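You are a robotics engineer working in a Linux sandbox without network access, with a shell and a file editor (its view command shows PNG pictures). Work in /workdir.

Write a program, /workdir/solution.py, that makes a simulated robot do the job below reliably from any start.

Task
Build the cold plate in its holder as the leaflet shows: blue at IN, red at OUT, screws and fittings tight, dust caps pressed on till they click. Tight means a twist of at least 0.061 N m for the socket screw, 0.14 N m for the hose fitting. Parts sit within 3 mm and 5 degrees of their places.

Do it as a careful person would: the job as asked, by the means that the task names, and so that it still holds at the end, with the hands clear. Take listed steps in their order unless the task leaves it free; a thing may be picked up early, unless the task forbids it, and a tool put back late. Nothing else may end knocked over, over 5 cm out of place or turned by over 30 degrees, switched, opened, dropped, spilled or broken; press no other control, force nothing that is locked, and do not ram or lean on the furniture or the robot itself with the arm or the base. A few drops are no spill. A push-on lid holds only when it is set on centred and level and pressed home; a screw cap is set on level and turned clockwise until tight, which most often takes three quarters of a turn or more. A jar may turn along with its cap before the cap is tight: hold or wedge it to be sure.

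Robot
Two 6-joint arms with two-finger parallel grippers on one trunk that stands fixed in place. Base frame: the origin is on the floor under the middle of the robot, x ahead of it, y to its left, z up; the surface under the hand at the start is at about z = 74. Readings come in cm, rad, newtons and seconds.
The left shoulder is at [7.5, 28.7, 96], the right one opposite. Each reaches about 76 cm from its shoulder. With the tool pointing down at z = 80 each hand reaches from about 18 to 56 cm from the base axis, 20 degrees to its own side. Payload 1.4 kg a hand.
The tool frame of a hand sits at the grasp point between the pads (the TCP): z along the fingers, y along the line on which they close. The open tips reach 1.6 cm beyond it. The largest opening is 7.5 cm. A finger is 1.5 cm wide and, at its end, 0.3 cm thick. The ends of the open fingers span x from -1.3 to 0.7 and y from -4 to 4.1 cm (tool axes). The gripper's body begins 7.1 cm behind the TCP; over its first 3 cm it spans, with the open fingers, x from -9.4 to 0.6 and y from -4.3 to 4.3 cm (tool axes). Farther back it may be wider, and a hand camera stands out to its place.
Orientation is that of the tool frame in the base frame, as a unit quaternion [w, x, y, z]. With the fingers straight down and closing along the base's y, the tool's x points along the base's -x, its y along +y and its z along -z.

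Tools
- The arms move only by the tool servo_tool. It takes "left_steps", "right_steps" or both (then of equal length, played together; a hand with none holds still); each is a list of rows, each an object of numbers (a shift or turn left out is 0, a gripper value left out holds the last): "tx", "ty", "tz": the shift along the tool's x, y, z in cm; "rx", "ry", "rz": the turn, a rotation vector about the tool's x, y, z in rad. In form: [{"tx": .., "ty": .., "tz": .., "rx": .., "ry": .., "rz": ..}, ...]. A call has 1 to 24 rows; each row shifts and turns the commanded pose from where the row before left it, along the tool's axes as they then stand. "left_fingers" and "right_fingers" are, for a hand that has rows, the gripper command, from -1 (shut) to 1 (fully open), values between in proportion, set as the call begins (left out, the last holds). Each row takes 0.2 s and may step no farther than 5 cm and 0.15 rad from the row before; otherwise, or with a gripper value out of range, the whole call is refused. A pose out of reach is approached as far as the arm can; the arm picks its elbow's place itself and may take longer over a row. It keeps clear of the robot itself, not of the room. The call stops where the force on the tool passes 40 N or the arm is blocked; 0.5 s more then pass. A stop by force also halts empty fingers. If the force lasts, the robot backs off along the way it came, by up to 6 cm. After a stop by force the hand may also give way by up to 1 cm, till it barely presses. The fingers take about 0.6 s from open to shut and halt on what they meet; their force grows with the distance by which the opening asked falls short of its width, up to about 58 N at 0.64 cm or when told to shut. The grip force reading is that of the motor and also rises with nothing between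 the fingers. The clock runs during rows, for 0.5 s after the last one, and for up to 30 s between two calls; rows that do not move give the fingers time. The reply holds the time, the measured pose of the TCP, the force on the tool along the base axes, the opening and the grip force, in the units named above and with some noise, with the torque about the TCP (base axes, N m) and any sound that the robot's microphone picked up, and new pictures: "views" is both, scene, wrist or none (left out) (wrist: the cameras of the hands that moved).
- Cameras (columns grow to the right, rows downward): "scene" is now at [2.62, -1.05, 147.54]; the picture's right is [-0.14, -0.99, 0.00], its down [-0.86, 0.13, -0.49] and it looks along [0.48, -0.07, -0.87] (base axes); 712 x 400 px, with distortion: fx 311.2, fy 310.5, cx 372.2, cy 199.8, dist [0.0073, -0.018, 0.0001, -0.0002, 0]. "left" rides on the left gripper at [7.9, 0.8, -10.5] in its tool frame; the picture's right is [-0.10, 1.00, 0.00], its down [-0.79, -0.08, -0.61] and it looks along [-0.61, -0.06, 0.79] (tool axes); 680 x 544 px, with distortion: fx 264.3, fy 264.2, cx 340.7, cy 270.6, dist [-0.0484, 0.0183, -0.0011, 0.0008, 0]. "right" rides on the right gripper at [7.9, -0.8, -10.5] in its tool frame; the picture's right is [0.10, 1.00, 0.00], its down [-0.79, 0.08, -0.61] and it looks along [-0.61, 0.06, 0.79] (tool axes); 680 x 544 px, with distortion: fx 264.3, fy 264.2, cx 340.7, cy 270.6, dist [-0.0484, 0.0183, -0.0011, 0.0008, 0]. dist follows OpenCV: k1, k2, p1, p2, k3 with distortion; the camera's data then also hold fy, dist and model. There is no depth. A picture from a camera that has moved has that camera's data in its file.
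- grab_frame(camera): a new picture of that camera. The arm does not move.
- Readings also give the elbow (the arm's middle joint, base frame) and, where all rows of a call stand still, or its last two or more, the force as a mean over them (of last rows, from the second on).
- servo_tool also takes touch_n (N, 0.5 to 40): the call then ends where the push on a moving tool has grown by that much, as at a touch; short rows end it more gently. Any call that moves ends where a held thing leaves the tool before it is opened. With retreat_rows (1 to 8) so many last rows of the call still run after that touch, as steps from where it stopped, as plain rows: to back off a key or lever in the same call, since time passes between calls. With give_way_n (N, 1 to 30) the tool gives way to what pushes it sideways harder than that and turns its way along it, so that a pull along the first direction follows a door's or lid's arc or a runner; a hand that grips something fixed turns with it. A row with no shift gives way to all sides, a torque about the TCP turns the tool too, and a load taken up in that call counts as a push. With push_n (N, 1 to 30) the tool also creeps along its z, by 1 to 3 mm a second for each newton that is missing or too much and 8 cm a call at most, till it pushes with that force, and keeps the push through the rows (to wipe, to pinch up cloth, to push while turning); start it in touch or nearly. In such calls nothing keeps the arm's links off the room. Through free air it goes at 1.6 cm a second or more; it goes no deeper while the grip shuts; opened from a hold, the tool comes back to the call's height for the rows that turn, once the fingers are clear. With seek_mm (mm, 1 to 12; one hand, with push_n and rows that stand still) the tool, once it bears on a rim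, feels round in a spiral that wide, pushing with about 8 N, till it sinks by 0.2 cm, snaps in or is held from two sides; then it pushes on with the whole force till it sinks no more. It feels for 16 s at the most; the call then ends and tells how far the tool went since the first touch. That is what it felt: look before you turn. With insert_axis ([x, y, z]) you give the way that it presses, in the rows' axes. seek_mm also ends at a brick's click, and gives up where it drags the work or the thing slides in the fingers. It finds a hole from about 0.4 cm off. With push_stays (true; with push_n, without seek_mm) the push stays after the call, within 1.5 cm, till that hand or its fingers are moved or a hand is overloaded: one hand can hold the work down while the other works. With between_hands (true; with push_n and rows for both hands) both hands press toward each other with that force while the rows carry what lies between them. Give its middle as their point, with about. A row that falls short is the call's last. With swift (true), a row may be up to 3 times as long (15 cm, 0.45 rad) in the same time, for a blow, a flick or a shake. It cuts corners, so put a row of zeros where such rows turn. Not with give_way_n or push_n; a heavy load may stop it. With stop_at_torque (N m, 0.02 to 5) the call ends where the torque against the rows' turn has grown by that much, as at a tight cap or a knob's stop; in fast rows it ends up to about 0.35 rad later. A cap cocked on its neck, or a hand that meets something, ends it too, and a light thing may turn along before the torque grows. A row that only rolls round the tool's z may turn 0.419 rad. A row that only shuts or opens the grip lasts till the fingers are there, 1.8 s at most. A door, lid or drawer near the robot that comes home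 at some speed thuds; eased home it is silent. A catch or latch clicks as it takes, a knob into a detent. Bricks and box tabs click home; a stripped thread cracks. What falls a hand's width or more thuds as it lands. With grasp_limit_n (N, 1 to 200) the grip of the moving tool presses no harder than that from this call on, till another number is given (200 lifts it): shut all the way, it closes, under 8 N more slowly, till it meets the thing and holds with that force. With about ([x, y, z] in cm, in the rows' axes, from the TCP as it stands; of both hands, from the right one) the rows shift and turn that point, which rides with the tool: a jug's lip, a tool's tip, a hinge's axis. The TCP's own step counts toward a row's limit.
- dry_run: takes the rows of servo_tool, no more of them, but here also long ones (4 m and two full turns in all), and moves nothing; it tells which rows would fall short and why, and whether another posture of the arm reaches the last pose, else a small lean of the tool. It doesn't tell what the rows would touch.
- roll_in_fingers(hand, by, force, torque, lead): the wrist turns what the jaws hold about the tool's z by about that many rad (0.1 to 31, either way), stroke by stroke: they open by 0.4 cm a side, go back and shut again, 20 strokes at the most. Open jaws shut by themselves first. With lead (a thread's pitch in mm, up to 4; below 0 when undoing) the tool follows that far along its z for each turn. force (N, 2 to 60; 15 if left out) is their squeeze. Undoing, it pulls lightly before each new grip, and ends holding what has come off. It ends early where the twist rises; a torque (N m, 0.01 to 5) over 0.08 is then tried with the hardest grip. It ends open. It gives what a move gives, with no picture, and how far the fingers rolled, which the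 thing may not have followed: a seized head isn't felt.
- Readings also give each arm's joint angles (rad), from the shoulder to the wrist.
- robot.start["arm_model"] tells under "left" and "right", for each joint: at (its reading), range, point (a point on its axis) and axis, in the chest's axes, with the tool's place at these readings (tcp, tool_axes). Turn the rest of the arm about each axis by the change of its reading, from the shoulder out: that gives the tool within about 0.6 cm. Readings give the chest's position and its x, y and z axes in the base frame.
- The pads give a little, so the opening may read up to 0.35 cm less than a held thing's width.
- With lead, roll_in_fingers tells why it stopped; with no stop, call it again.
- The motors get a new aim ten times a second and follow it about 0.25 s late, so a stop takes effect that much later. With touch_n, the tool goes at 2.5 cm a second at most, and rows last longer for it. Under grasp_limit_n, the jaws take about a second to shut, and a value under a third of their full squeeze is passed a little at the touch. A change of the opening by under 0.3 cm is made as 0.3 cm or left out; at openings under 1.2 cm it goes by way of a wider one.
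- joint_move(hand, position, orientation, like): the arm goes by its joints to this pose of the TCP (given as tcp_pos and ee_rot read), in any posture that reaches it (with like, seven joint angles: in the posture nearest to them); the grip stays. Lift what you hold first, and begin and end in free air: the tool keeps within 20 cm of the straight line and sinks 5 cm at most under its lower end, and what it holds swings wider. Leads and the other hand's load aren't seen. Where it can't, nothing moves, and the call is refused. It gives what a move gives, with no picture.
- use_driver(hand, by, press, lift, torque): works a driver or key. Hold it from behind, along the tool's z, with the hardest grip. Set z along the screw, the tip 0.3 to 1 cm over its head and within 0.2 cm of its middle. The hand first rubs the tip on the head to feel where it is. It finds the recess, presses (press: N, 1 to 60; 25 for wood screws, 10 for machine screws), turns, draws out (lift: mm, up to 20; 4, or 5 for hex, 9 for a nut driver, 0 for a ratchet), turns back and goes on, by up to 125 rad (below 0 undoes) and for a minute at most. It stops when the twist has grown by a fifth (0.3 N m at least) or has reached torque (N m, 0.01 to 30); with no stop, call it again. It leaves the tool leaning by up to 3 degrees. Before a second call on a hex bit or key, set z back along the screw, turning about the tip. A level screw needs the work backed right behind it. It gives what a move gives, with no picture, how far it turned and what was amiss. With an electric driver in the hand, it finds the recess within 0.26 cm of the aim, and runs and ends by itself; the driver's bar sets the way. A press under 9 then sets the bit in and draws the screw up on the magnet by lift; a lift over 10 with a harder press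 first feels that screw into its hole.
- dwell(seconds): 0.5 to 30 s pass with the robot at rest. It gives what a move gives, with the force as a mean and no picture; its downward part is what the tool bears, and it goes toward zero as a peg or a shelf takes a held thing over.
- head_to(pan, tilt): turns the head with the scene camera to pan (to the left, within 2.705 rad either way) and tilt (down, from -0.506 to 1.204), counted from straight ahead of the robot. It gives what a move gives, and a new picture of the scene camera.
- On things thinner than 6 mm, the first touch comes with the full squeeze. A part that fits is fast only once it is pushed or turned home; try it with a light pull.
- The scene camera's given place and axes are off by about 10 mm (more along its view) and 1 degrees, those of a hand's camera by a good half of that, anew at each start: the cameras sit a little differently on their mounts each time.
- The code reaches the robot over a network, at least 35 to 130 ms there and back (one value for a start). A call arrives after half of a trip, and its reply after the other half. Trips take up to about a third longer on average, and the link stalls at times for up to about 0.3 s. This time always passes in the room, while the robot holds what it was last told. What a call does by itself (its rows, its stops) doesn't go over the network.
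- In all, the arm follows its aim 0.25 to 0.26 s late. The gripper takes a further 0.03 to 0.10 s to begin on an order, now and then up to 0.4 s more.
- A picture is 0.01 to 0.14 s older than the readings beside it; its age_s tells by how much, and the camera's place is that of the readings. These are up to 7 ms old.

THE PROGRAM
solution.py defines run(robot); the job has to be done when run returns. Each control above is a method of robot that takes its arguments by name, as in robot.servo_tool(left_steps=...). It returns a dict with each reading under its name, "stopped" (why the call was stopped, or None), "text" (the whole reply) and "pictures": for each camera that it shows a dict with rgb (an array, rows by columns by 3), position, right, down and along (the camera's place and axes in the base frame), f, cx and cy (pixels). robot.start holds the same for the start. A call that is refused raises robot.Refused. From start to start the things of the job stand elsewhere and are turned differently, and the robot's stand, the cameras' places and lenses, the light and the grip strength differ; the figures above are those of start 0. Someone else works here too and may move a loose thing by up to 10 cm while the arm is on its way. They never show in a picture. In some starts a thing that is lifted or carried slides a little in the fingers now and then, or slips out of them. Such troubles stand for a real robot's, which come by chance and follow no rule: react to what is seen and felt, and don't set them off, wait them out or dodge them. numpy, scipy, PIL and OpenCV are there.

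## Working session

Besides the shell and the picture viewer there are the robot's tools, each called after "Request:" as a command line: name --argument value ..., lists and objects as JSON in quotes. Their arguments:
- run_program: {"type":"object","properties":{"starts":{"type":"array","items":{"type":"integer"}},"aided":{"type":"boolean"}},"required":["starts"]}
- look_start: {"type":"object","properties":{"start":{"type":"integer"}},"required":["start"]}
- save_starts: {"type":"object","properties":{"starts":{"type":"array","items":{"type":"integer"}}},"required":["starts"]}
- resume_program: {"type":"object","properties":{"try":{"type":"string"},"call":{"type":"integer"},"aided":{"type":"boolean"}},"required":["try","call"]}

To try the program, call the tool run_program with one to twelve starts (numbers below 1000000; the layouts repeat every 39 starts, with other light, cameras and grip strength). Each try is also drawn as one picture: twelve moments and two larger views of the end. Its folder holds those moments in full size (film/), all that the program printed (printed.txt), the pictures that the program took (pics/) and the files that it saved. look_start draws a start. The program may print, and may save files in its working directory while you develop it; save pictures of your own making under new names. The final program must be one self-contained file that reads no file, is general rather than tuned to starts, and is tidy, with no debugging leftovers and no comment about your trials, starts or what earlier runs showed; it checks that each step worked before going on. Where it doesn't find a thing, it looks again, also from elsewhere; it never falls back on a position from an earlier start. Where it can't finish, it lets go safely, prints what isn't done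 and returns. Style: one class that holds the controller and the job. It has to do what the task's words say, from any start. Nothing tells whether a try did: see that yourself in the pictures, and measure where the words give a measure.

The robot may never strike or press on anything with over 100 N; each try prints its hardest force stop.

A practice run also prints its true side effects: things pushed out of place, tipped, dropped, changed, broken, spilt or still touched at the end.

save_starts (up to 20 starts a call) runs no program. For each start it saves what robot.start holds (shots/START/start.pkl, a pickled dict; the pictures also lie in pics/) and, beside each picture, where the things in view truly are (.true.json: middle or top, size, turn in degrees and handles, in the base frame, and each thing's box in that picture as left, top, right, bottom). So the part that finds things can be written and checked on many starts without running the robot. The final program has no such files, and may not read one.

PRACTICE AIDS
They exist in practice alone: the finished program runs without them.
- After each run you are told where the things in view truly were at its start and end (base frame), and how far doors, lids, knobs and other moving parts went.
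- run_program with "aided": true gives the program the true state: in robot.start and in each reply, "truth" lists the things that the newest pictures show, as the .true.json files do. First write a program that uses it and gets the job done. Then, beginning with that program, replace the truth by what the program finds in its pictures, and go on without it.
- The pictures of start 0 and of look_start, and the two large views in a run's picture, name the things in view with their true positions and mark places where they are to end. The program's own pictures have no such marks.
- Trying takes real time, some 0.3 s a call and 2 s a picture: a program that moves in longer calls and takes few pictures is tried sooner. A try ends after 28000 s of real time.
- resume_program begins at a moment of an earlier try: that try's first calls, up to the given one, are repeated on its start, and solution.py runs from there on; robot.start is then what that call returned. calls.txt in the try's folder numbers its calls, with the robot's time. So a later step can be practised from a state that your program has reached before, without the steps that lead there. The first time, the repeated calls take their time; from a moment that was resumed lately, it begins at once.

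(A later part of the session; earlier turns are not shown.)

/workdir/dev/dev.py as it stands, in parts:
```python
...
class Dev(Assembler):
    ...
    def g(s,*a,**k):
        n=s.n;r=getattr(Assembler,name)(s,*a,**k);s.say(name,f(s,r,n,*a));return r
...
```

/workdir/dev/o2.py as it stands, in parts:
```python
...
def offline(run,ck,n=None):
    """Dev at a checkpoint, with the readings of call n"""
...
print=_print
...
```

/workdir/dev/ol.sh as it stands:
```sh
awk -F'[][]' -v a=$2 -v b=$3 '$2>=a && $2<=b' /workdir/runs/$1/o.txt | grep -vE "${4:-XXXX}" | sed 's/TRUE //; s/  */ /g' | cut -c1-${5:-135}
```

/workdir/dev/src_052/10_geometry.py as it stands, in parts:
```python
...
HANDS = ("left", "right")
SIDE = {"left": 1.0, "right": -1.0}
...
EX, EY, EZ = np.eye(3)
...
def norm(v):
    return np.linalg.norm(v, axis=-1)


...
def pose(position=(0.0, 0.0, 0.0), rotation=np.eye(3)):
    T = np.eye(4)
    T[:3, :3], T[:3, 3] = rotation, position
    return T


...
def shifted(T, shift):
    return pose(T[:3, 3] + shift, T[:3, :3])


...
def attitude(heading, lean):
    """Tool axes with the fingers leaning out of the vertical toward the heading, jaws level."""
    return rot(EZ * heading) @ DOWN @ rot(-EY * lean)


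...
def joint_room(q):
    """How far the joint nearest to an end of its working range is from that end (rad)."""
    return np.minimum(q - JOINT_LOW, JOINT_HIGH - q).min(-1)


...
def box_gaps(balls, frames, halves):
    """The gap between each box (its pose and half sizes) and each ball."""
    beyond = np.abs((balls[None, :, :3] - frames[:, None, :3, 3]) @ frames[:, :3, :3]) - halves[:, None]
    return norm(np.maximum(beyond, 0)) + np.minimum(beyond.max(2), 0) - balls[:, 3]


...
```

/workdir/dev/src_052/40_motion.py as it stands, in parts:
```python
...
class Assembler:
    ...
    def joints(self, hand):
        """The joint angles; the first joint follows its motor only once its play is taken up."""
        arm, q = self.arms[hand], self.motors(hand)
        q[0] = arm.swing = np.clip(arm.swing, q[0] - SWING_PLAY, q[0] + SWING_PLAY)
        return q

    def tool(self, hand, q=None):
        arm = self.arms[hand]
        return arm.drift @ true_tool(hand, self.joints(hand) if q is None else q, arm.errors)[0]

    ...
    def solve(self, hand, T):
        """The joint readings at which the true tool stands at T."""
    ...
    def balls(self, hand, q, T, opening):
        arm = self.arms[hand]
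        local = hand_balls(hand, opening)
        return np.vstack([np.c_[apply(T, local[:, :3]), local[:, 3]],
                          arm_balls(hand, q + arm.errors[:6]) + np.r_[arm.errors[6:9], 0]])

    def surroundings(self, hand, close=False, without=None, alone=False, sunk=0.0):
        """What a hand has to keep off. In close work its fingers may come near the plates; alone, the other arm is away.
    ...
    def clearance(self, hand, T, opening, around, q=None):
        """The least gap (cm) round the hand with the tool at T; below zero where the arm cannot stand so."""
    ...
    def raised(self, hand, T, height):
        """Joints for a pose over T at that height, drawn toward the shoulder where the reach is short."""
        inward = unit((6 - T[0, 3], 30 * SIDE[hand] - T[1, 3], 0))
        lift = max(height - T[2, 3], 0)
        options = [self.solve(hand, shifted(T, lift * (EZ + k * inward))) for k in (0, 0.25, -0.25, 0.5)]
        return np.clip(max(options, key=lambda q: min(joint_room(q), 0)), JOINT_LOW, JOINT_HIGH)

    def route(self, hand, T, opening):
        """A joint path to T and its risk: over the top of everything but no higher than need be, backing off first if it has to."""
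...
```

```bash
cd /workdir && bash dev/ol.sh 052_start216 205 266 | tail -42; echo; bash dev/ol.sh 052_start225 400 446; tail -1 runs/052_start216/t.txt | cut -c1-900; tail -1 runs/052_start225/t.txt | cut -c1-900; cat src/10_geometry.py | sed -n 75,214p
```

```text
[206] grasp 0.87 2 0.8 -0.0 -0.9 -0.3 0.3 0.0 (48.06,8.32,76.89|y88.5 t0.9@-70) d[ 0.64 -0.5 -0.15] y90.0 t1 z[76.8, 78.2]
[209] settle True 3 calls 0.3 -0.2 -0.2 0.2 -0.1 0.1
[211] grasp 0.86 2 0.0 -0.0 -0.0 -0.2 0.1 -0.1 (48.35,7.98,76.02|y88.9 t0.4@-137) d[-0.25 -0.26 -0.44] y90.0 t0 z[76.0, 77.3]
[213] peck True 2 calls -0.3 -0.0 1.5 -0.0 -0.1 -0.1
[215] grasp 0.79 2 -0.9 -0.1 -0.8 0.1 -3.2 -0.1 (48.26,7.93,75.61|y88.8 t3.1@89) d[ 0.65 -0.08 -1.34] y90.0 t1 z[75.5, 76.8]
[215] misfit 0.08 0.40 -0.4 -0.7 3.1 -3.1 0.1 -0.0 d[ 0.65 -0.08 -1.34] y90.0 t1 z[75.5, 76.8]
[218] grasp 0.86 2 0.9 -0.0 0.8 -0.2 2.8 -0.1 (48.37,8.15,76.68|y88.7 t2.6@-91) d[ 0.6 -0.66 -0.04] y89.0 t2 z[76.5, 78.0]
[220] settle True 2 calls 0.5 0.8 -3.4 0.1 0.0 0.2
[222] grasp 0.8 2 -1.0 -0.1 -0.2 0.1 -2.4 -0.1 (48.29,7.97,75.66|y89.0 t2.3@86) d[ 0.38 0.66 -0.87] y90.0 t1 z[75.6, 76.9]
[227] peck True 5 calls 0.1 0.4 2.5 -0.2 -0.2 0.1
[229] grasp 0.65 2 0.5 -0.0 0.6 0.0 2.2 -0.0 (48.35,8.11,75.55|y88.9 t1.9@-97) d[-0.15 -0.32 0.24] y90.0 t2 z[75.5, 76.9]
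[229] misfit 0.12 0.31 0.4 1.1 2.5 1.9 -0.2 0.1 d[-0.15 -0.32 0.24] y90.0 t2 z[75.5, 76.9]
[232] grasp 0.86 2 0.3 0.1 -0.4 0.0 0.2 0.1 (48.14,8.22,76.38|y88.8 t0.8@-50) d[-0.13 -0.49 -0.08] y90.0 t1 z[76.3, 77.7]
[234] settle True 2 calls 1.4 0.5 1.3 -0.2 -0.4 0.2
[236] grasp 0.88 2 0.1 0.0 -0.2 -0.0 0.2 0.0 (48.48,8.13,76.23|y89.0 t0.4@-175) d[ 0.48 -0.8 -0.59] y90.0 t1 z[76.2, 77.5]
[237] settle True 1 calls 0.8 -0.3 2.4 -0.0 0.1 -0.1
[239] grasp 0.89 2 0.0 0.0 0.0 -0.0 0.2 0.0 (48.40,7.96,76.23|y88.7 t0.2@-80) d[ 0.21 -0.02 -0.56] y89.0 t1 z[76.2, 77.5]
[242] peck True 3 calls -0.0 0.1 1.6 0.1 0.0 -0.0
[244] grasp 0.85 2 -1.0 -0.1 -0.5 -0.0 -2.7 -0.0 (48.31,7.93,75.61|y88.8 t2.6@89) d[ 0.18 0.02 -0.31] y89.0 t1 z[75.5, 76.8]
[244] misfit 0.07 0.38 0.0 -0.7 3.1 -2.6 0.1 0.0 d[ 0.18 0.02 -0.31] y89.0 t1 z[75.5, 76.8]
[247] grasp 0.87 2 0.9 0.1 0.6 -0.1 2.7 0.1 (48.25,8.09,76.39|y88.5 t2.5@-91) d[-0.24 -0.01 -0.1 ] y89.0 t2 z[76.3, 77.7]
[249] settle True 2 calls -0.1 0.9 -4.5 -0.0 0.3 0.4
[251] grasp 0.76 2 -0.2 0.1 0.1 0.1 0.1 0.1 (48.25,8.04,75.54|y88.9 t0.4@-28) d[-0.22 0.15 0.36] y90.0 t1 z[75.5, 76.8]
[254] peck True 3 calls -0.3 -0.2 1.5 -0.1 -0.0 -0.0
[256] grasp 0.86 2 -0.8 -0.1 -0.4 0.0 -2.7 -0.1 (48.32,7.93,75.59|y89.0 t2.9@89) d[ 0.05 -0.05 -0.12] y90.0 t1 z[75.5, 76.8]
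[256] misfit 0.07 0.37 0.2 -0.7 2.9 -2.9 0.1 0.2 d[ 0.05 -0.05 -0.12] y90.0 t1 z[75.5, 76.8]
[257] PRINT Mishap: the fin does not go into its seat
[260] PRINT Mishap: the right arm has no free way to [ 22. -45. 102.]
[261] PRINT Mishap: the right arm has no free way to [ 22. -45. 102.]
[262] PRINT Mishap: the right arm has no free way to [ 22. -45. 102.]
[262] PRINT Stopped because the hands cannot be freed. Not done: fins, gasket, manifold, screws, fittings, dust caps.
[263] PRINT Mishap: the right arm has no free way to [ 22. -45. 102.]
[264] PRINT Mishap: the right arm has no free way to [ 22. -45. 102.]
[265] PRINT Mishap: the right arm has no free way to [ 22. -45. 102.]
[266] PRINT Mishap: the right arm has no free way to [ 22. -45. 102.]
[266] END ['fins', 'gasket', 'manifold', 'screws', 'fittings', 'dust caps']

[402] misfit 0.03 0.01 -0.0 -0.2 -0.0 -0.2 0.0 -0.3 d[ 0.55 -0. -0.25] y90.0 t0 z[75.3, 76.6]
[402] SEATED fin True [0.94, 0.8, 0.44, 0.94] d[ 0.56 0.02 -0.25] y90.0 t0 z[75.3, 76.6]
[402] CHECKPOINT fin
[402] plan gasket (38.59,27.95,75.81|y89.3 t0.1@37) left way5 lean13 m7.25 f0.0 
[404] find True 0.90 (38.59,28.09,75.73|y89.3 t0.5@-80)
[406] settle True 1 calls -1.1 1.2 -1.7 0.2 0.3 -0.0
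[407] find True 0.94 (38.57,27.93,75.71|y89.2 t0.6@-82)
[409] settle True 2 calls 0.5 0.3 -0.1 -0.0 0.2 0.1
[410] lower -0.08 1 calls
[413] take True w5.55
[416] witness True (36.56,-3.44,89.12|y170.9 t140.0@-11)
[418] grasp 0.85 2 1.0 -0.1 5.5 -0.6 -0.8 0.2 (50.12,9.59,77.17|y88.9 t1.1@124) d[-0.24 -0.36 0.32] y-90.0 t1 z[77.1, 77.5]
[427] settle True 9 calls 0.6 0.3 0.3 -0.0 -0.0 -0.0
[429] grasp 0.85 2 0.0 0.0 0.1 0.0 -0.1 -0.0 (50.31,9.62,76.72|y89.0 t0.1@121) d[-0.15 0.3 0.83] y-90.0 t0 z[76.8, 77.0]
[432] settle True 3 calls -0.1 0.2 0.1 0.0 0.0 -0.0
[434] grasp 0.85 2 -0.0 -0.0 0.1 -0.0 -0.0 -0.0 (50.22,9.74,76.69|y89.2 t0.0@108) d[-0.18 0.14 1.08] y-90.0 t0 z[76.7, 77.0]
[436] lower -0.06 2 calls
[438] grasp 0.83 2 0.1 -0.0 -0.2 -0.1 0.0 -0.1 (50.24,9.72,75.93|y89.3 t0.1@-104) d[-0.4 0.31 0.68] y-90.0 t0 z[76.0, 76.2]
[438] misfit 0.06 0.39 -0.0 0.5 3.8 0.1 -0.0 0.2 d[-0.4 0.31 0.68] y-90.0 t0 z[76.0, 76.2]
[442] PRINT Mishap: the right arm has no free way to [ 22. -45. 102.]
[443] PRINT Mishap: the right arm has no free way to [ 22. -45. 102.]
[444] PRINT Mishap: the right arm has no free way to [ 22. -45. 102.]
[445] PRINT Mishap: the right arm has no free way to [ 22. -45. 102.]
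[446] PRINT Mishap: the right arm has no free way to [ 22. -45. 102.]
[266] servo_tool {'left_steps': 1} clock: 575.7 | left_tcp_pos: [21.04, 43.32, 102.32] | left_ee_rot: [0.177, -0.345, 0.918, 0.082] | left_wrist_force: [0.3, 1.0, 0.3] | left_ft_torque: [-0.05, -0.01, -0.02] | left_grip_width: 2.55 | left_gripper_force: 22.6 | left_joint angles: [-0.696, -0.445, 0.0, 2.002, 1.196, 1.609, 0.017] | left_elbow: [-1.21, 24.0, 119.8] | right_tcp_pos: [36.56, -6.4, 91.2] | right_ee_rot: [0.286, 0.085, 0.954, 0.021] | right_wrist_force: [-0.4, -0.2, 0.5] | right_ft_torque: [-0.03, 0.05, -0.01] | right_grip_width: 7.5 | right_gripper_force: 0.0 | right_joint angles: [0.742, 0.183, 0.0, 1.941, 0.572, 1.958, 0.831] | right_elbow: [11.0, -25.41, 122.0] | left joints allow a turn about the tool's z of: [2.269, -2.269] | chest position: [-0.0, -0.0, 95.99] | chest axes: [[1.0, 0.0, 0.0], [0.0, 1.0, 0.0], [0.0, 0.0, 1.0]] | head pan, tilt: [0.051, 0.949]
[481] servo_tool {'left_steps': 1} clock: 867.8 | left_tcp_pos: [19.69, 42.97, 101.79] | left_ee_rot: [0.153, -0.378, 0.911, 0.062] | left_wrist_force: [1.1, 0.1, 1.7] | left_ft_torque: [-0.01, -0.01, -0.01] | left_grip_width: 6.14 | left_gripper_force: 0.1 | left_joint angles: [-0.761, -0.442, 0.0, 2.009, 1.243, 1.576, 0.024] | left_elbow: [-0.69, 23.59, 119.88] | right_tcp_pos: [35.13, -5.31, 89.04] | right_ee_rot: [0.344, 0.071, 0.936, -0.032] | right_wrist_force: [-0.3, -0.5, -0.4] | right_ft_torque: [-0.02, 0.04, 0.0] | right_grip_width: 7.5 | right_gripper_force: 0.0 | right_joint angles: [0.873, 0.232, 0.0, 2.002, 0.504, 2.166, 0.901] | right_elbow: [11.21, -23.8, 121.69] | left joints allow a turn about the tool's z of: [2.269, -2.269] | chest position: [0.01, 0.01, 96.0] | chest axes: [[1.0, 0.0, 0.0], [0.0, 1.0, 0.0], [0.0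, 0.0, 1.0]] | head pan, tilt: [0.051, 0.949]


def wrap(angle, period=2 * math.pi):
    return (angle + period / 2) % period - period / 2


def nearer_hand(point):
    return "left" if point[1] > 0 else "right"


def attitude(heading, lean):
    """Tool axes with the fingers leaning out of the vertical toward the heading, jaws level."""
    return rot(EZ * heading) @ DOWN @ rot(-EY * lean)


def lever(arm):
    """Carries a step of a pose over to a point that lies by arm from the pose's origin."""
    M = np.eye(6)
    M[:3, 3:] = ((0, arm[2], -arm[1]), (-arm[2], 0, arm[0]), (arm[1], -arm[0], 0))
    return M


def arm_chain(hand, q):
    """Points on the six joint axes, the axes, the tool pose and the links' turns at joint angles q."""
    s = SIDE[hand]
    links = ((6, 30 * s, 96), (2, 0, 0), (0, 0, UPPER_ARM), (24.5, 0, 6), (0, 0, -7.4), (0, 0, 0))
    turns = q - np.array([0, 0, 1, 1, 1, 0]) * math.pi / 2
    p, R, points, axes, frames = np.zeros(3), np.eye(3), [], [], []
    for link, axis, turn in zip(links, (-s * EZ, EY, EY, EY, s * EX, s * EZ), turns):
        p = p + R @ link
        points.append(p)
        axes.append(R @ axis)
        frames.append(R)
        R = R @ rot(axis * turn)
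    R = R @ DOWN
    return np.array(points), np.array(axes), pose(p + R @ WRIST_TO_TCP, R), frames


def forward(hand, q):
    return arm_chain(hand, q)[2]


def jacobian(hand, q):
    points, axes, T, _ = arm_chain(hand, q)
    return np.vstack([np.cross(axes, T[:3, 3] - points).T, axes.T])


def joints_for(hand, T):
    """Joint angles for one tool pose or many; out of reach, the elbow's angle falls below its range."""
    s, R = SIDE[hand], T[..., :3, :3]
    x, y, z = np.moveaxis(T[..., :3, 3] - R @ WRIST_TO_TCP - (6, 30 * s, 96), -1, 0)
    swing = np.arctan2(y, x)
    cos, sin = np.cos(swing)[..., None], np.sin(swing)[..., None]
    ahead, aside = cos * R[..., 0, :] + sin * R[..., 1, :], cos * R[..., 1, :] - sin * R[..., 0, :]
    pitch = np.arctan2(-ahead[..., 2], -R[..., 2, 2])
    r, z = np.hypot(x, y) - 2 + 7.4 * np.sin(pitch), z + 7.4 * np.cos(pitch)
    c = (r * r + z * z - UPPER_ARM ** 2 - FOREARM ** 2) / (2 * UPPER_ARM * FOREARM)
    bend = np.arccos(np.clip(c, -1, 1)) - np.maximum(c - 1, 0)
    shoulder = np.arctan2(r, z) - np.arctan2(FOREARM * np.sin(bend), UPPER_ARM + FOREARM * np.cos(bend))
    elbow = bend + FOREARM_BEND
    return np.stack([-s * swing, shoulder, elbow, pitch + math.pi - shoulder - elbow,
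                     np.arccos(np.clip(-s * aside[..., 2], -1, 1)), s * np.arctan2(-aside[..., 0], aside[..., 1])], -1)


def joint_room(q):
    """How far the joint nearest to an end of its working range is from that end (rad)."""
    return np.minimum(q - JOINT_LOW, JOINT_HIGH - q).min(-1)


# What sets the true tool apart from the one that is read: the joints' zeros, the place and tilt of
# each link, the wrist's flex, and last the camera's seat on its mount.
ERROR_SPREAD = np.r_[[0.01] * 3, [0.04] * 3, 2.5, 2.5, 0.5, 0.012, 0.012, 0.025, ([0.08] * 3 + [0.0014] * 3) * 5,
                     [0.005] * 3, [0.7] * 3, [0.008] * 3]
ERROR_MEAN = np.r_[np.zeros(42), -0.002, -0.006, 0, np.zeros(6)]


def true_tool(hand, q, errors):
    """The true tool pose at the joint readings q, and its steps per change of each error."""
    points, axes, T, frames = arm_chain(hand, q + errors[:6])
    levers = [lever(T[:3, 3] - p) for p in points]
    J = np.array([M[:, 3:] @ axis for M, axis in zip(levers, axes)]).T
    load = 0.06 * np.cross(points - apply(T, (-4.2, 0, -9)), axes)[:, 2]
    links = [np.hstack([M[:, :3] @ R, M[:, 3:] @ R]) for M, R in zip(levers, frames)]
    slopes = np.hstack([J, *links, (J * load)[:, 3:], np.zeros((6, 6))])
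    return nudged(T, slopes[:, 6:] @ errors[6:]), slopes


def camera_mount(hand, errors):
    """The pose of a hand's camera in its tool frame."""
    tilted = np.array([[0, -0.791, -0.612], [1, 0, 0], [0, -0.612, 0.791]])
    drawn = pose(CAMERA + EY * 0.8 * SIDE[hand], rot(EZ * 0.098 * SIDE[hand]) @ rot(rotvec(tilted)))
    return nudged(drawn, errors[-6:])


# The trunk, the neck and the shoulders, with the margin that the robot itself keeps round them.
ROBOT_BOXES = [(pose((0, 0, 70)), (17, 45, 22.3)), (pose((0, 0, 120)), (7, 9, 40)),
               (pose((6, 30, 100)), (9, 8, 11)), (pose((6, -30, 100)), (9, 8, 11))]
TIP_BALLS, FINGER_BALLS = 14, 26


def hand_balls(hand, opening):
    """Balls (x, y, z, radius) in the tool frame that outline the gripper; the fingers come first."""
    finger = ((0.57, 0.0, 1.55, 0), (0.57, 0.28, 1.55, 0), (-0.6, 0.0, 1.55, 0), (-0.6, 0.28, 1.55, 0),
              (0.32, 0.25, 0.5, 0.25), (-1.0, 0.17, 0.8, 0.17), (-1.55, 0.25, 0, 0.25), (0.2, 0.4, -0.6, 0.37),
              (0.1, 0.5, -1.7, 0.47), (-0.2, 0.85, -3.2, 0.77), (-0.5, 1.2, -4.7, 1.07), (-2.2, 0.3, -0.8, 0.3),
              (-2.85, 0.4, -1.6, 0.35), (-3.65, 0.5, -2.5, 0.4), (-4.4, 0.6, -3.4, 0.45), (-5.5, 0.65, -4.2, 0.6),
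              (-6.6, 0.7, -5.1, 0.8), (-8.2, 1.0, -6.6, 1.7))
    balls = [(x, s * (opening / 2 + y), z, r) for x, y, z, r in finger for s in (1, -1)]
    balls += [(x, y, -8.6, 1.7) for x in (-7.9, -4.4, -0.9) for y in (-3.2, 0, 3.2)]
    balls += [(-4.4, 0, z, 3.6) for z in (-12, -16.6)]
    balls += [(x, y + 0.8 * SIDE[hand], z, 0.6) for y in (-1.7, 0, 1.7)
              for x, z in ((9.3, -10.7), (9.3, -12.8), (6.8, -11.6), (3.5, -11.5))]
    return np.array(balls)


def arm_balls(hand, q):
    """Balls in the base frame that outline the wrist's motors, the forearm and the elbow."""
    points, axes, _, frames = arm_chain(hand, q)
    outward = SIDE[hand] * axes[4]
    centres = [points[4] + 3.5 * outward, points[4] + 7.5 * outward, points[3] + 4 * outward]
    centres += [points[3] - back * frames[3][:, 0] for back in (0, 4.5, 9, 13.5, 18.5)] + [points[2]]
    return np.c_[centres, [4.0] * 7 + [5.5] * 2]


def box_gaps(balls, frames, halves):
    """The gap between each box (its pose and half sizes) and each ball."""
    beyond = np.abs((balls[None, :, :3] - frames[:, None, :3, 3]) @ frames[:, :3, :3]) - halves[:, None]
    return norm(np.maximum(beyond, 0)) + np.minimum(beyond.max(2), 0) - balls[:, 3]


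def obstructed(eye, points, boxes):
    """Tells for each point if a box stands between it and the eye."""
    frames, halves = np.array([b[0] for b in boxes]), np.array([b[1] for b in boxes])[:, None] - 0.03
    start = (eye - frames[:, None, :3, 3]) @ frames[:, :3, :3]
    way = (points - eye) @ frames[:, :3, :3] + 1e-9
    a, b = (-halves - start) / way, (halves - start) / way
    enter, leave = np.minimum(a, b).max(2), np.maximum(a, b).min(2)
    return np.any((enter < leave) & (leave > 0) & (enter < 1 - 0.12 / norm(way)), 0)
```

```bash
cd /workdir && sed -n 1,30p src/10_geometry.py; cat > dev/stuck.py <<'E'
exec(open('/workdir/dev/o2.py').read())
def which(s,hand,q,opening):
    around=s.surroundings(hand);T=s.tool(hand,q);b=s.balls(hand,q,T,opening);g=box_gaps(b,around.frames,around.halves)
    i,j=np.unravel_index(g.argmin(),g.shape);bt=norm(b[:,None,:3]-around.balls[:,:3])-b[:,3:]-around.balls[:,3]
    return f'box{i}/{len(g)} at {around.frames[i][:3,3].round(0)} ball{j}/{len(b)} {g.min():.2f} other {bt.min()-2.5:.2f} room {joint_room(q):.2f}'
if __name__=='__main__':
  for run,ck,n in eval(sys.argv[1]):
    s=offline(run,ck,n);h='right'
    for a in HANDS:s.arms[a].drift=np.eye(4)
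    T=pose((22,-45,102),attitude(-.7,.35));start=s.joints(h);here=s.tool(h);goal=s.solve(h,T)
    print(run,start,which(s,h,start,7.5),s.route(h,T,7.5)[1])
    for way in (0*EZ,-here[:3,2],SIDE[h]*EY+.3*EZ,.3*EZ-EX,EZ):
        f=s.raised(h,shifted(here,8*way),0);print(' exit',way,f)
        for a,b in((start,f),(f,goal)):
            L=[(s.clearance(h,s.tool(h,q),7.5,s.surroundings(h),q),k,q) for k,q in enumerate(np.linspace(a,b,21))];m=min(L,key=lambda x:x[0]);print('    ',m[1],which(s,h,m[2],7.5))
E
ls runs/052_start216/ck* runs/052_start225/ck*; python dev/stuck.py "[('052_start216',196,266),('052_start225',402,446)]" 2>&1 | tail -40
```

```text
# ----------------------------------------------------------------------------------------------
# Poses (4 x 4, cm) and the arms' kinematics
# ----------------------------------------------------------------------------------------------

HANDS = ("left", "right")
SIDE = {"left": 1.0, "right": -1.0}
OTHER = {"left": "right", "right": "left"}
EX, EY, EZ = np.eye(3)
DOWN = np.diag([-1.0, 1.0, -1.0])
UPPER_ARM, FOREARM, FOREARM_BEND = 26.4, math.hypot(24.5, 6.0), math.atan2(6.0, 24.5)
WRIST_TO_TCP = np.array([4.4, 0.0, 16.63])
JOINT_LOW = np.array([-1.6, -0.9, 0.50, -1.40, 0.18, -1.92])
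JOINT_HIGH = np.array([1.6, 1.9, 2.85, 1.40, 2.96, 1.92])
CAMERA = np.array([7.9, 0.0, -10.5])
PINCH = np.array([0.0, 0.0, 1.2])
TABLE, REACH = 74.0, 66.0


def unit(v):
    v = np.asarray(v, float)
    return v / np.maximum(np.linalg.norm(v, axis=-1, keepdims=True), 1e-12)


def norm(v):
    return np.linalg.norm(v, axis=-1)


def rot(vector):
    return cv2.Rodrigues(np.asarray(vector, float))[0]

runs/052_start216/ck_191.pkl
runs/052_start216/ck_38.pkl
runs/052_start225/ck_189.pkl
runs/052_start225/ck_321.pkl
runs/052_start225/ck_38.pkl
runs/052_start225/ck_402.pkl
Traceback (most recent call last):
  File "/workdir/dev/stuck.py", line 8, in <module>
    s=offline(run,ck,n);h='right'
  File "<string>", line 29, in offline
  File "<string>", line 2088, in restore
FileNotFoundError: [Errno 2] No such file or directory: '/workdir/runs/052_start216/ck_196.pkl'
```

```bash
cd /workdir && python dev/stuck.py "[('052_start216',191,266),('052_start225',402,446)]" 2>&1 | tail -40
```

```text
052_start216 [0.74 0.18 1.94 0.57 1.96 0.83] box47/51 at [ 1.  3. 70.] ball47/68 5.02 other 32.74 room 0.83 inf
 exit [0. 0. 0.] [0.74 0.18 1.94 0.57 1.96 0.83]
     0 box47/51 at [ 1.  3. 70.] ball47/68 5.02 other 32.74 room 0.83
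     18 box50/51 at [  7. -27. 100.] ball56/68 -0.70 other 38.52 room 0.35
 exit [-0.51  0.09  0.86] [0.84 0.05 1.81 0.88 1.99 0.93]
     1 box47/51 at [ 1.  3. 70.] ball47/68 5.02 other 32.54 room 0.81
     18 box50/51 at [  7. -27. 100.] ball56/68 -0.91 other 38.31 room 0.32
 exit [ 0.  -1.   0.3] [ 0.53 -0.03  2.09  0.56  1.88  0.62]
     0 box47/51 at [ 1.  3. 70.] ball47/68 5.02 other 32.74 room 0.83
     18 box50/51 at [  7. -27. 100.] ball56/68 -0.77 other 38.06 room 0.35
 exit [-1.   0.   0.3] [ 0.93 -0.03  2.06  0.74  2.02  1.03]
     10 box47/51 at [ 1.  3. 70.] ball47/68 3.22 other 29.49 room 0.74
     18 box50/51 at [  7. -27. 100.] ball56/68 -0.92 other 38.19 room 0.34
 exit [0. 0. 1.] [0.74 0.13 1.68 0.88 1.96 0.83]
     0 box47/51 at [ 1.  3. 70.] ball47/68 5.02 other 32.74 room 0.83
     18 box50/51 at [  7. -27. 100.] ball56/68 -0.82 other 38.42 room 0.32
052_start225 [0.87 0.23 2.   0.51 2.17 0.9 ] box50/54 at [ 1.  2. 70.] ball48/68 2.46 other 27.57 room 0.73 inf
 exit [0. 0. 0.] [0.87 0.23 2.   0.51 2.17 0.9 ]
     20 box50/54 at [ 1.  2. 70.] ball48/68 2.46 other 27.57 room 0.73
     19 box53/54 at [  7. -28. 100.] ball56/68 -0.80 other 36.55 room 0.25
 exit [-0.63  0.12  0.77] [1.01 0.09 1.89 0.84 2.22 1.06]
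     4 box50/54 at [ 1.  2. 70.] ball48/68 2.09 other 26.46 room 0.70
     19 box53/54 at [  7. -28. 100.] ball56/68 -1.01 other 36.45 room 0.24
 exit [ 0.  -1.   0.3] [ 0.68 -0.03  2.2   0.46  2.08  0.71]
     0 box50/54 at [ 1.  2. 70.] ball48/68 2.46 other 27.57 room 0.73
     18 box53/54 at [  7. -28. 100.] ball56/68 -1.38 other 36.79 room 0.29
 exit [-1.   0.   0.3] [1.08 0.05 2.08 0.73 2.24 1.14]
     10 box50/54 at [ 1.  2. 70.] ball47/68 -0.32 other 24.23 room 0.63
     19 box53/54 at [  7. -28. 100.] ball56/68 -1.19 other 36.42 room 0.24
 exit [0. 0. 1.] [0.87 0.15 1.77 0.82 2.17 0.9 ]
     0 box50/54 at [ 1.  2. 70.] ball48/68 2.46 other 27.57 room 0.73
     18 box53/54 at [  7. -28. 100.] ball56/68 -0.93 other 37.16 room 0.25
```

```bash
cd /workdir; bash dev/ol.sh 052_start217 1030 1300 'settle True|lower' 150 | cut -c1-150 | head -90
```

```text
[1078] twisted False 0.06 b0.050 24.8 w0.59 (62.07,6.70,78.29|y157.7 t134.2@-23)
[1079] twisted False 0.04 b0.050 25.1 w0.59 (61.86,6.63,78.15|y142.4 t134.2@-39)
[1080] twisted False 0.06 b0.050 25.4 w0.59 (61.79,6.58,78.14|y127.4 t134.1@-55)
[1081] twisted False 0.1 b0.050 25.6 w0.59 (61.71,6.53,78.17|y112.5 t134.0@-70)
[1082] STOPPED stopped in row 2 (left hand): the held thing left the tool; the commanded pose is now the measured one
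[1090] twisted True 0.13 b0.050 26.2 w0.59 (62.06,7.11,78.18|y-155.4 t134.3@24)
[1091] STOPPED stopped in row 2 (left hand): the held thing left the tool; the commanded pose is now the measured one
[1099] twisted True 0.17 b0.050 26.7 w0.62 (62.02,7.05,78.14|y-154.9 t133.9@24)
[1102] CHECKPOINT tight
[1102] plan blue fitting (51.70,-14.07,75.06|y149.8 t89.6@151) left way7 lean36 m4.14 f0.0 
[1104] find True 0.76 (51.59,-14.18,75.00|y149.1 t89.6@151)
[1107] find True 0.72 (51.57,-14.19,74.96|y148.8 t89.7@150)
[1114] take True w0.84
[1119] witness True (54.25,-3.51,85.61|y161.5 t139.8@-18)
[1121] grasp 0.73 2 -0.9 0.0 1.1 -0.0 1.0 -0.0 (59.57,4.24,78.95|y-89.9 t0.8@89) d[-0.31 0.86 -0.54] y80.0 t0 z[78.8, 82.1]
[1131] settle False 10 calls -0.8 0.3 -2.5 0.5 0.1 0.0
[1133] grasp 0.89 2 -0.6 0.1 1.2 -0.1 0.4 -0.0 (59.65,4.54,77.34|y-89.7 t0.4@-22) d[-0.2 0.09 -0.44] y77.0 t0 z[77.3, 80.5]
[1141] PRINT Mishap: the left hand is held off its aim
[1154] inspect blue fitting True 0.71 s0.4 (51.16,0.08,75.10|y135.8 t89.5@135) d[ 1.25 -0.26 -0.15] y44.0 t90 z[74.0, 76.2]
[1154] plan blue fitting (51.16,0.08,75.10|y135.8 t89.5@135) left way7 lean39 m6.93 f0.0 
[1156] find True 0.70 (51.11,0.04,74.99|y136.0 t89.4@135)
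[1159] find True 0.63 (51.13,0.04,74.99|y135.9 t89.4@135)
[1165] take True w0.87
[1169] witness True (54.50,-4.10,85.31|y161.5 t140.3@-19)
[1171] grasp 0.83 2 0.0 0.0 0.8 -0.0 0.7 -0.0 (59.87,4.21,78.81|y-89.6 t0.6@63) d[-0.41 0.22 -1.09] y90.0 t1 z[78.7, 82.0]
[1181] grasp 0.83 2 -0.4 0.1 0.8 -0.1 0.1 -0.1 (59.65,4.56,77.35|y-89.6 t0.4@11) d[-0.22 0.9 -0.52] y78.0 t0 z[77.3, 80.5]
[1188] RESET left 1 [ 2 -11 20 -36 -66 10] [ 0 -23 10 -20 -50 4] 0.5 0.4 -0.5 0.3 0.1 0.1
[1192] settle False 11 calls -0.2 1.2 -3.9 0.0 0.2 0.3
[1194] grasp 0.87 2 -0.4 0.1 0.3 -0.1 -0.0 -0.0 (59.65,4.56,77.34|y-89.4 t0.5@-16) d[-0.25 0.88 -0.42] y78.0 t0 z[77.3, 80.5]
[1201] RESET left 1 [ 1 -3 -8 10 -50 0] [ -1 -13 -13 18 -46 -8] 0.7 0.3 -1.3 0.2 0.3 0.3
[1205] settle False 11 calls 0.1 0.7 -3.7 0.8 0.3 0.4
[1207] grasp 0.87 2 -0.1 0.1 0.6 -0.1 0.5 -0.1 (59.65,4.56,77.34|y-89.3 t0.7@-32) d[-0.28 0.95 -0.36] y77.0 t0 z[77.3, 80.5]
[1214] RESET left 1 [ 0 -14 5 6 -40 -8] [ -1 -22 2 6 -43 -10] -0.1 0.2 -0.9 0.1 0.2 0.1
[1218] settle False 11 calls -0.3 0.5 -4.0 -0.1 0.2 0.2
[1220] grasp 0.85 2 -0.4 0.1 0.1 -0.1 -0.5 -0.1 (59.66,4.57,77.33|y-89.4 t0.7@-54) d[-0.35 0.96 -0.32] y76.0 t0 z[77.3, 80.5]
[1227] RESET left 1 [ 0 -16 12 1 -38 0] [ -2 -23 4 6 -38 -6] 0.2 0.2 -1.5 0.1 0.4 0.4
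[1231] settle False 11 calls 0.3 0.5 -3.2 0.7 0.1 0.3
[1233] grasp 0.83 2 -0.1 0.1 0.3 -0.1 0.0 -0.0 (59.64,4.58,77.35|y-89.4 t0.8@-66) d[-1.12 0.92 -0.52] y76.0 t0 z[77.3, 80.5]
[1240] RESET left 1 [ -1 -6 -20 7 -51 -8] [ -2 -15 -9 11 -50 -12] 0.2 0.4 -1.3 0.3 0.3 0.2
[1244] settle False 11 calls -0.3 0.5 -4.1 0.7 0.0 0.2
[1244] PRINT Mishap: the blue fitting does not line up with its seat
[1247] TEXT ['heard: thud, thud'] ['heard']
[1257] inspect blue fitting True 0.61 s0.4 (43.46,-0.39,75.06|y152.5 t89.4@128) d[ 2.83 -0.23 -0.71] y168.0 t114 z[73.1, 76.8]
[1257] plan blue fitting (43.46,-0.39,75.06|y152.5 t89.4@128) right way0 lean-24 m6.57 f0.0 
[1260] find True 0.50 (43.42,-0.16,75.05|y152.7 t89.4@128)
[1265] find True 0.51 (43.47,-0.22,75.05|y152.9 t89.5@128)
[1271] take True w0.84
[1274] witness True (63.22,17.53,87.97|y137.8 t139.9@-43)
[1276] UNSEEN right [2, 2]
[1276] grasp 0.55 2 -2.6 -0.1 3.5 -0.0 -12.4 -0.1 (60.09,4.63,79.02|y15.7 t12.4@-166) d[2.8 0.07 1.18] y178.0 t24 z[78.7, 82.7]
[1280] UNSEEN left [3, 3]
[1281] UNSEEN right [4, 4]
[1281] grasp 0.56 2 -0.1 -0.1 -0.7 0.0 0.9 -0.0 (59.62,4.55,77.89|y15.4 t0.9@-1) d[ 2.94 -0.04 0.14] y177.0 t36 z[77.4, 81.6]
[1284] UNSEEN left [5, 5]
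[1285] UNSEEN right [6, 6]
[1285] grasp 0.58 2 0.2 -0.0 -0.4 -0.0 0.2 -0.0 (59.64,4.56,77.75|y15.4 t0.2@43) d[ 2.94 -0.16 -0.46] y176.0 t35 z[77.2, 81.4]
[1288] UNSEEN left [0, 7]
[1289] UNSEEN right [1, 8]
[1289] grasp 0.56 2 -0.0 -0.1 -0.2 0.0 -0.2 -0.0 (59.64,4.54,77.09|y15.3 t0.1@162) d[3.06 0.07 0.14] y177.0 t35 z[76.6, 80.7]
[1289] misfit 0.05 -0.21 -0.5 0.2 -2.1 -0.0 -0.1 -0.1 d[3.06 0.07 0.14] y177.0 t35 z[76.6, 80.7]
[1296] UNSEEN left [2, 9]
[1298] UNSEEN left [3, 10]
[1298] SEATED blue fitting False [0.04, 0.04, 0.06, 0.04] d[ 22.57 1.28 -31. ] y12.0 t114 z[74.1, 77.5]
[1300] UNSEEN left [4, 11]
```

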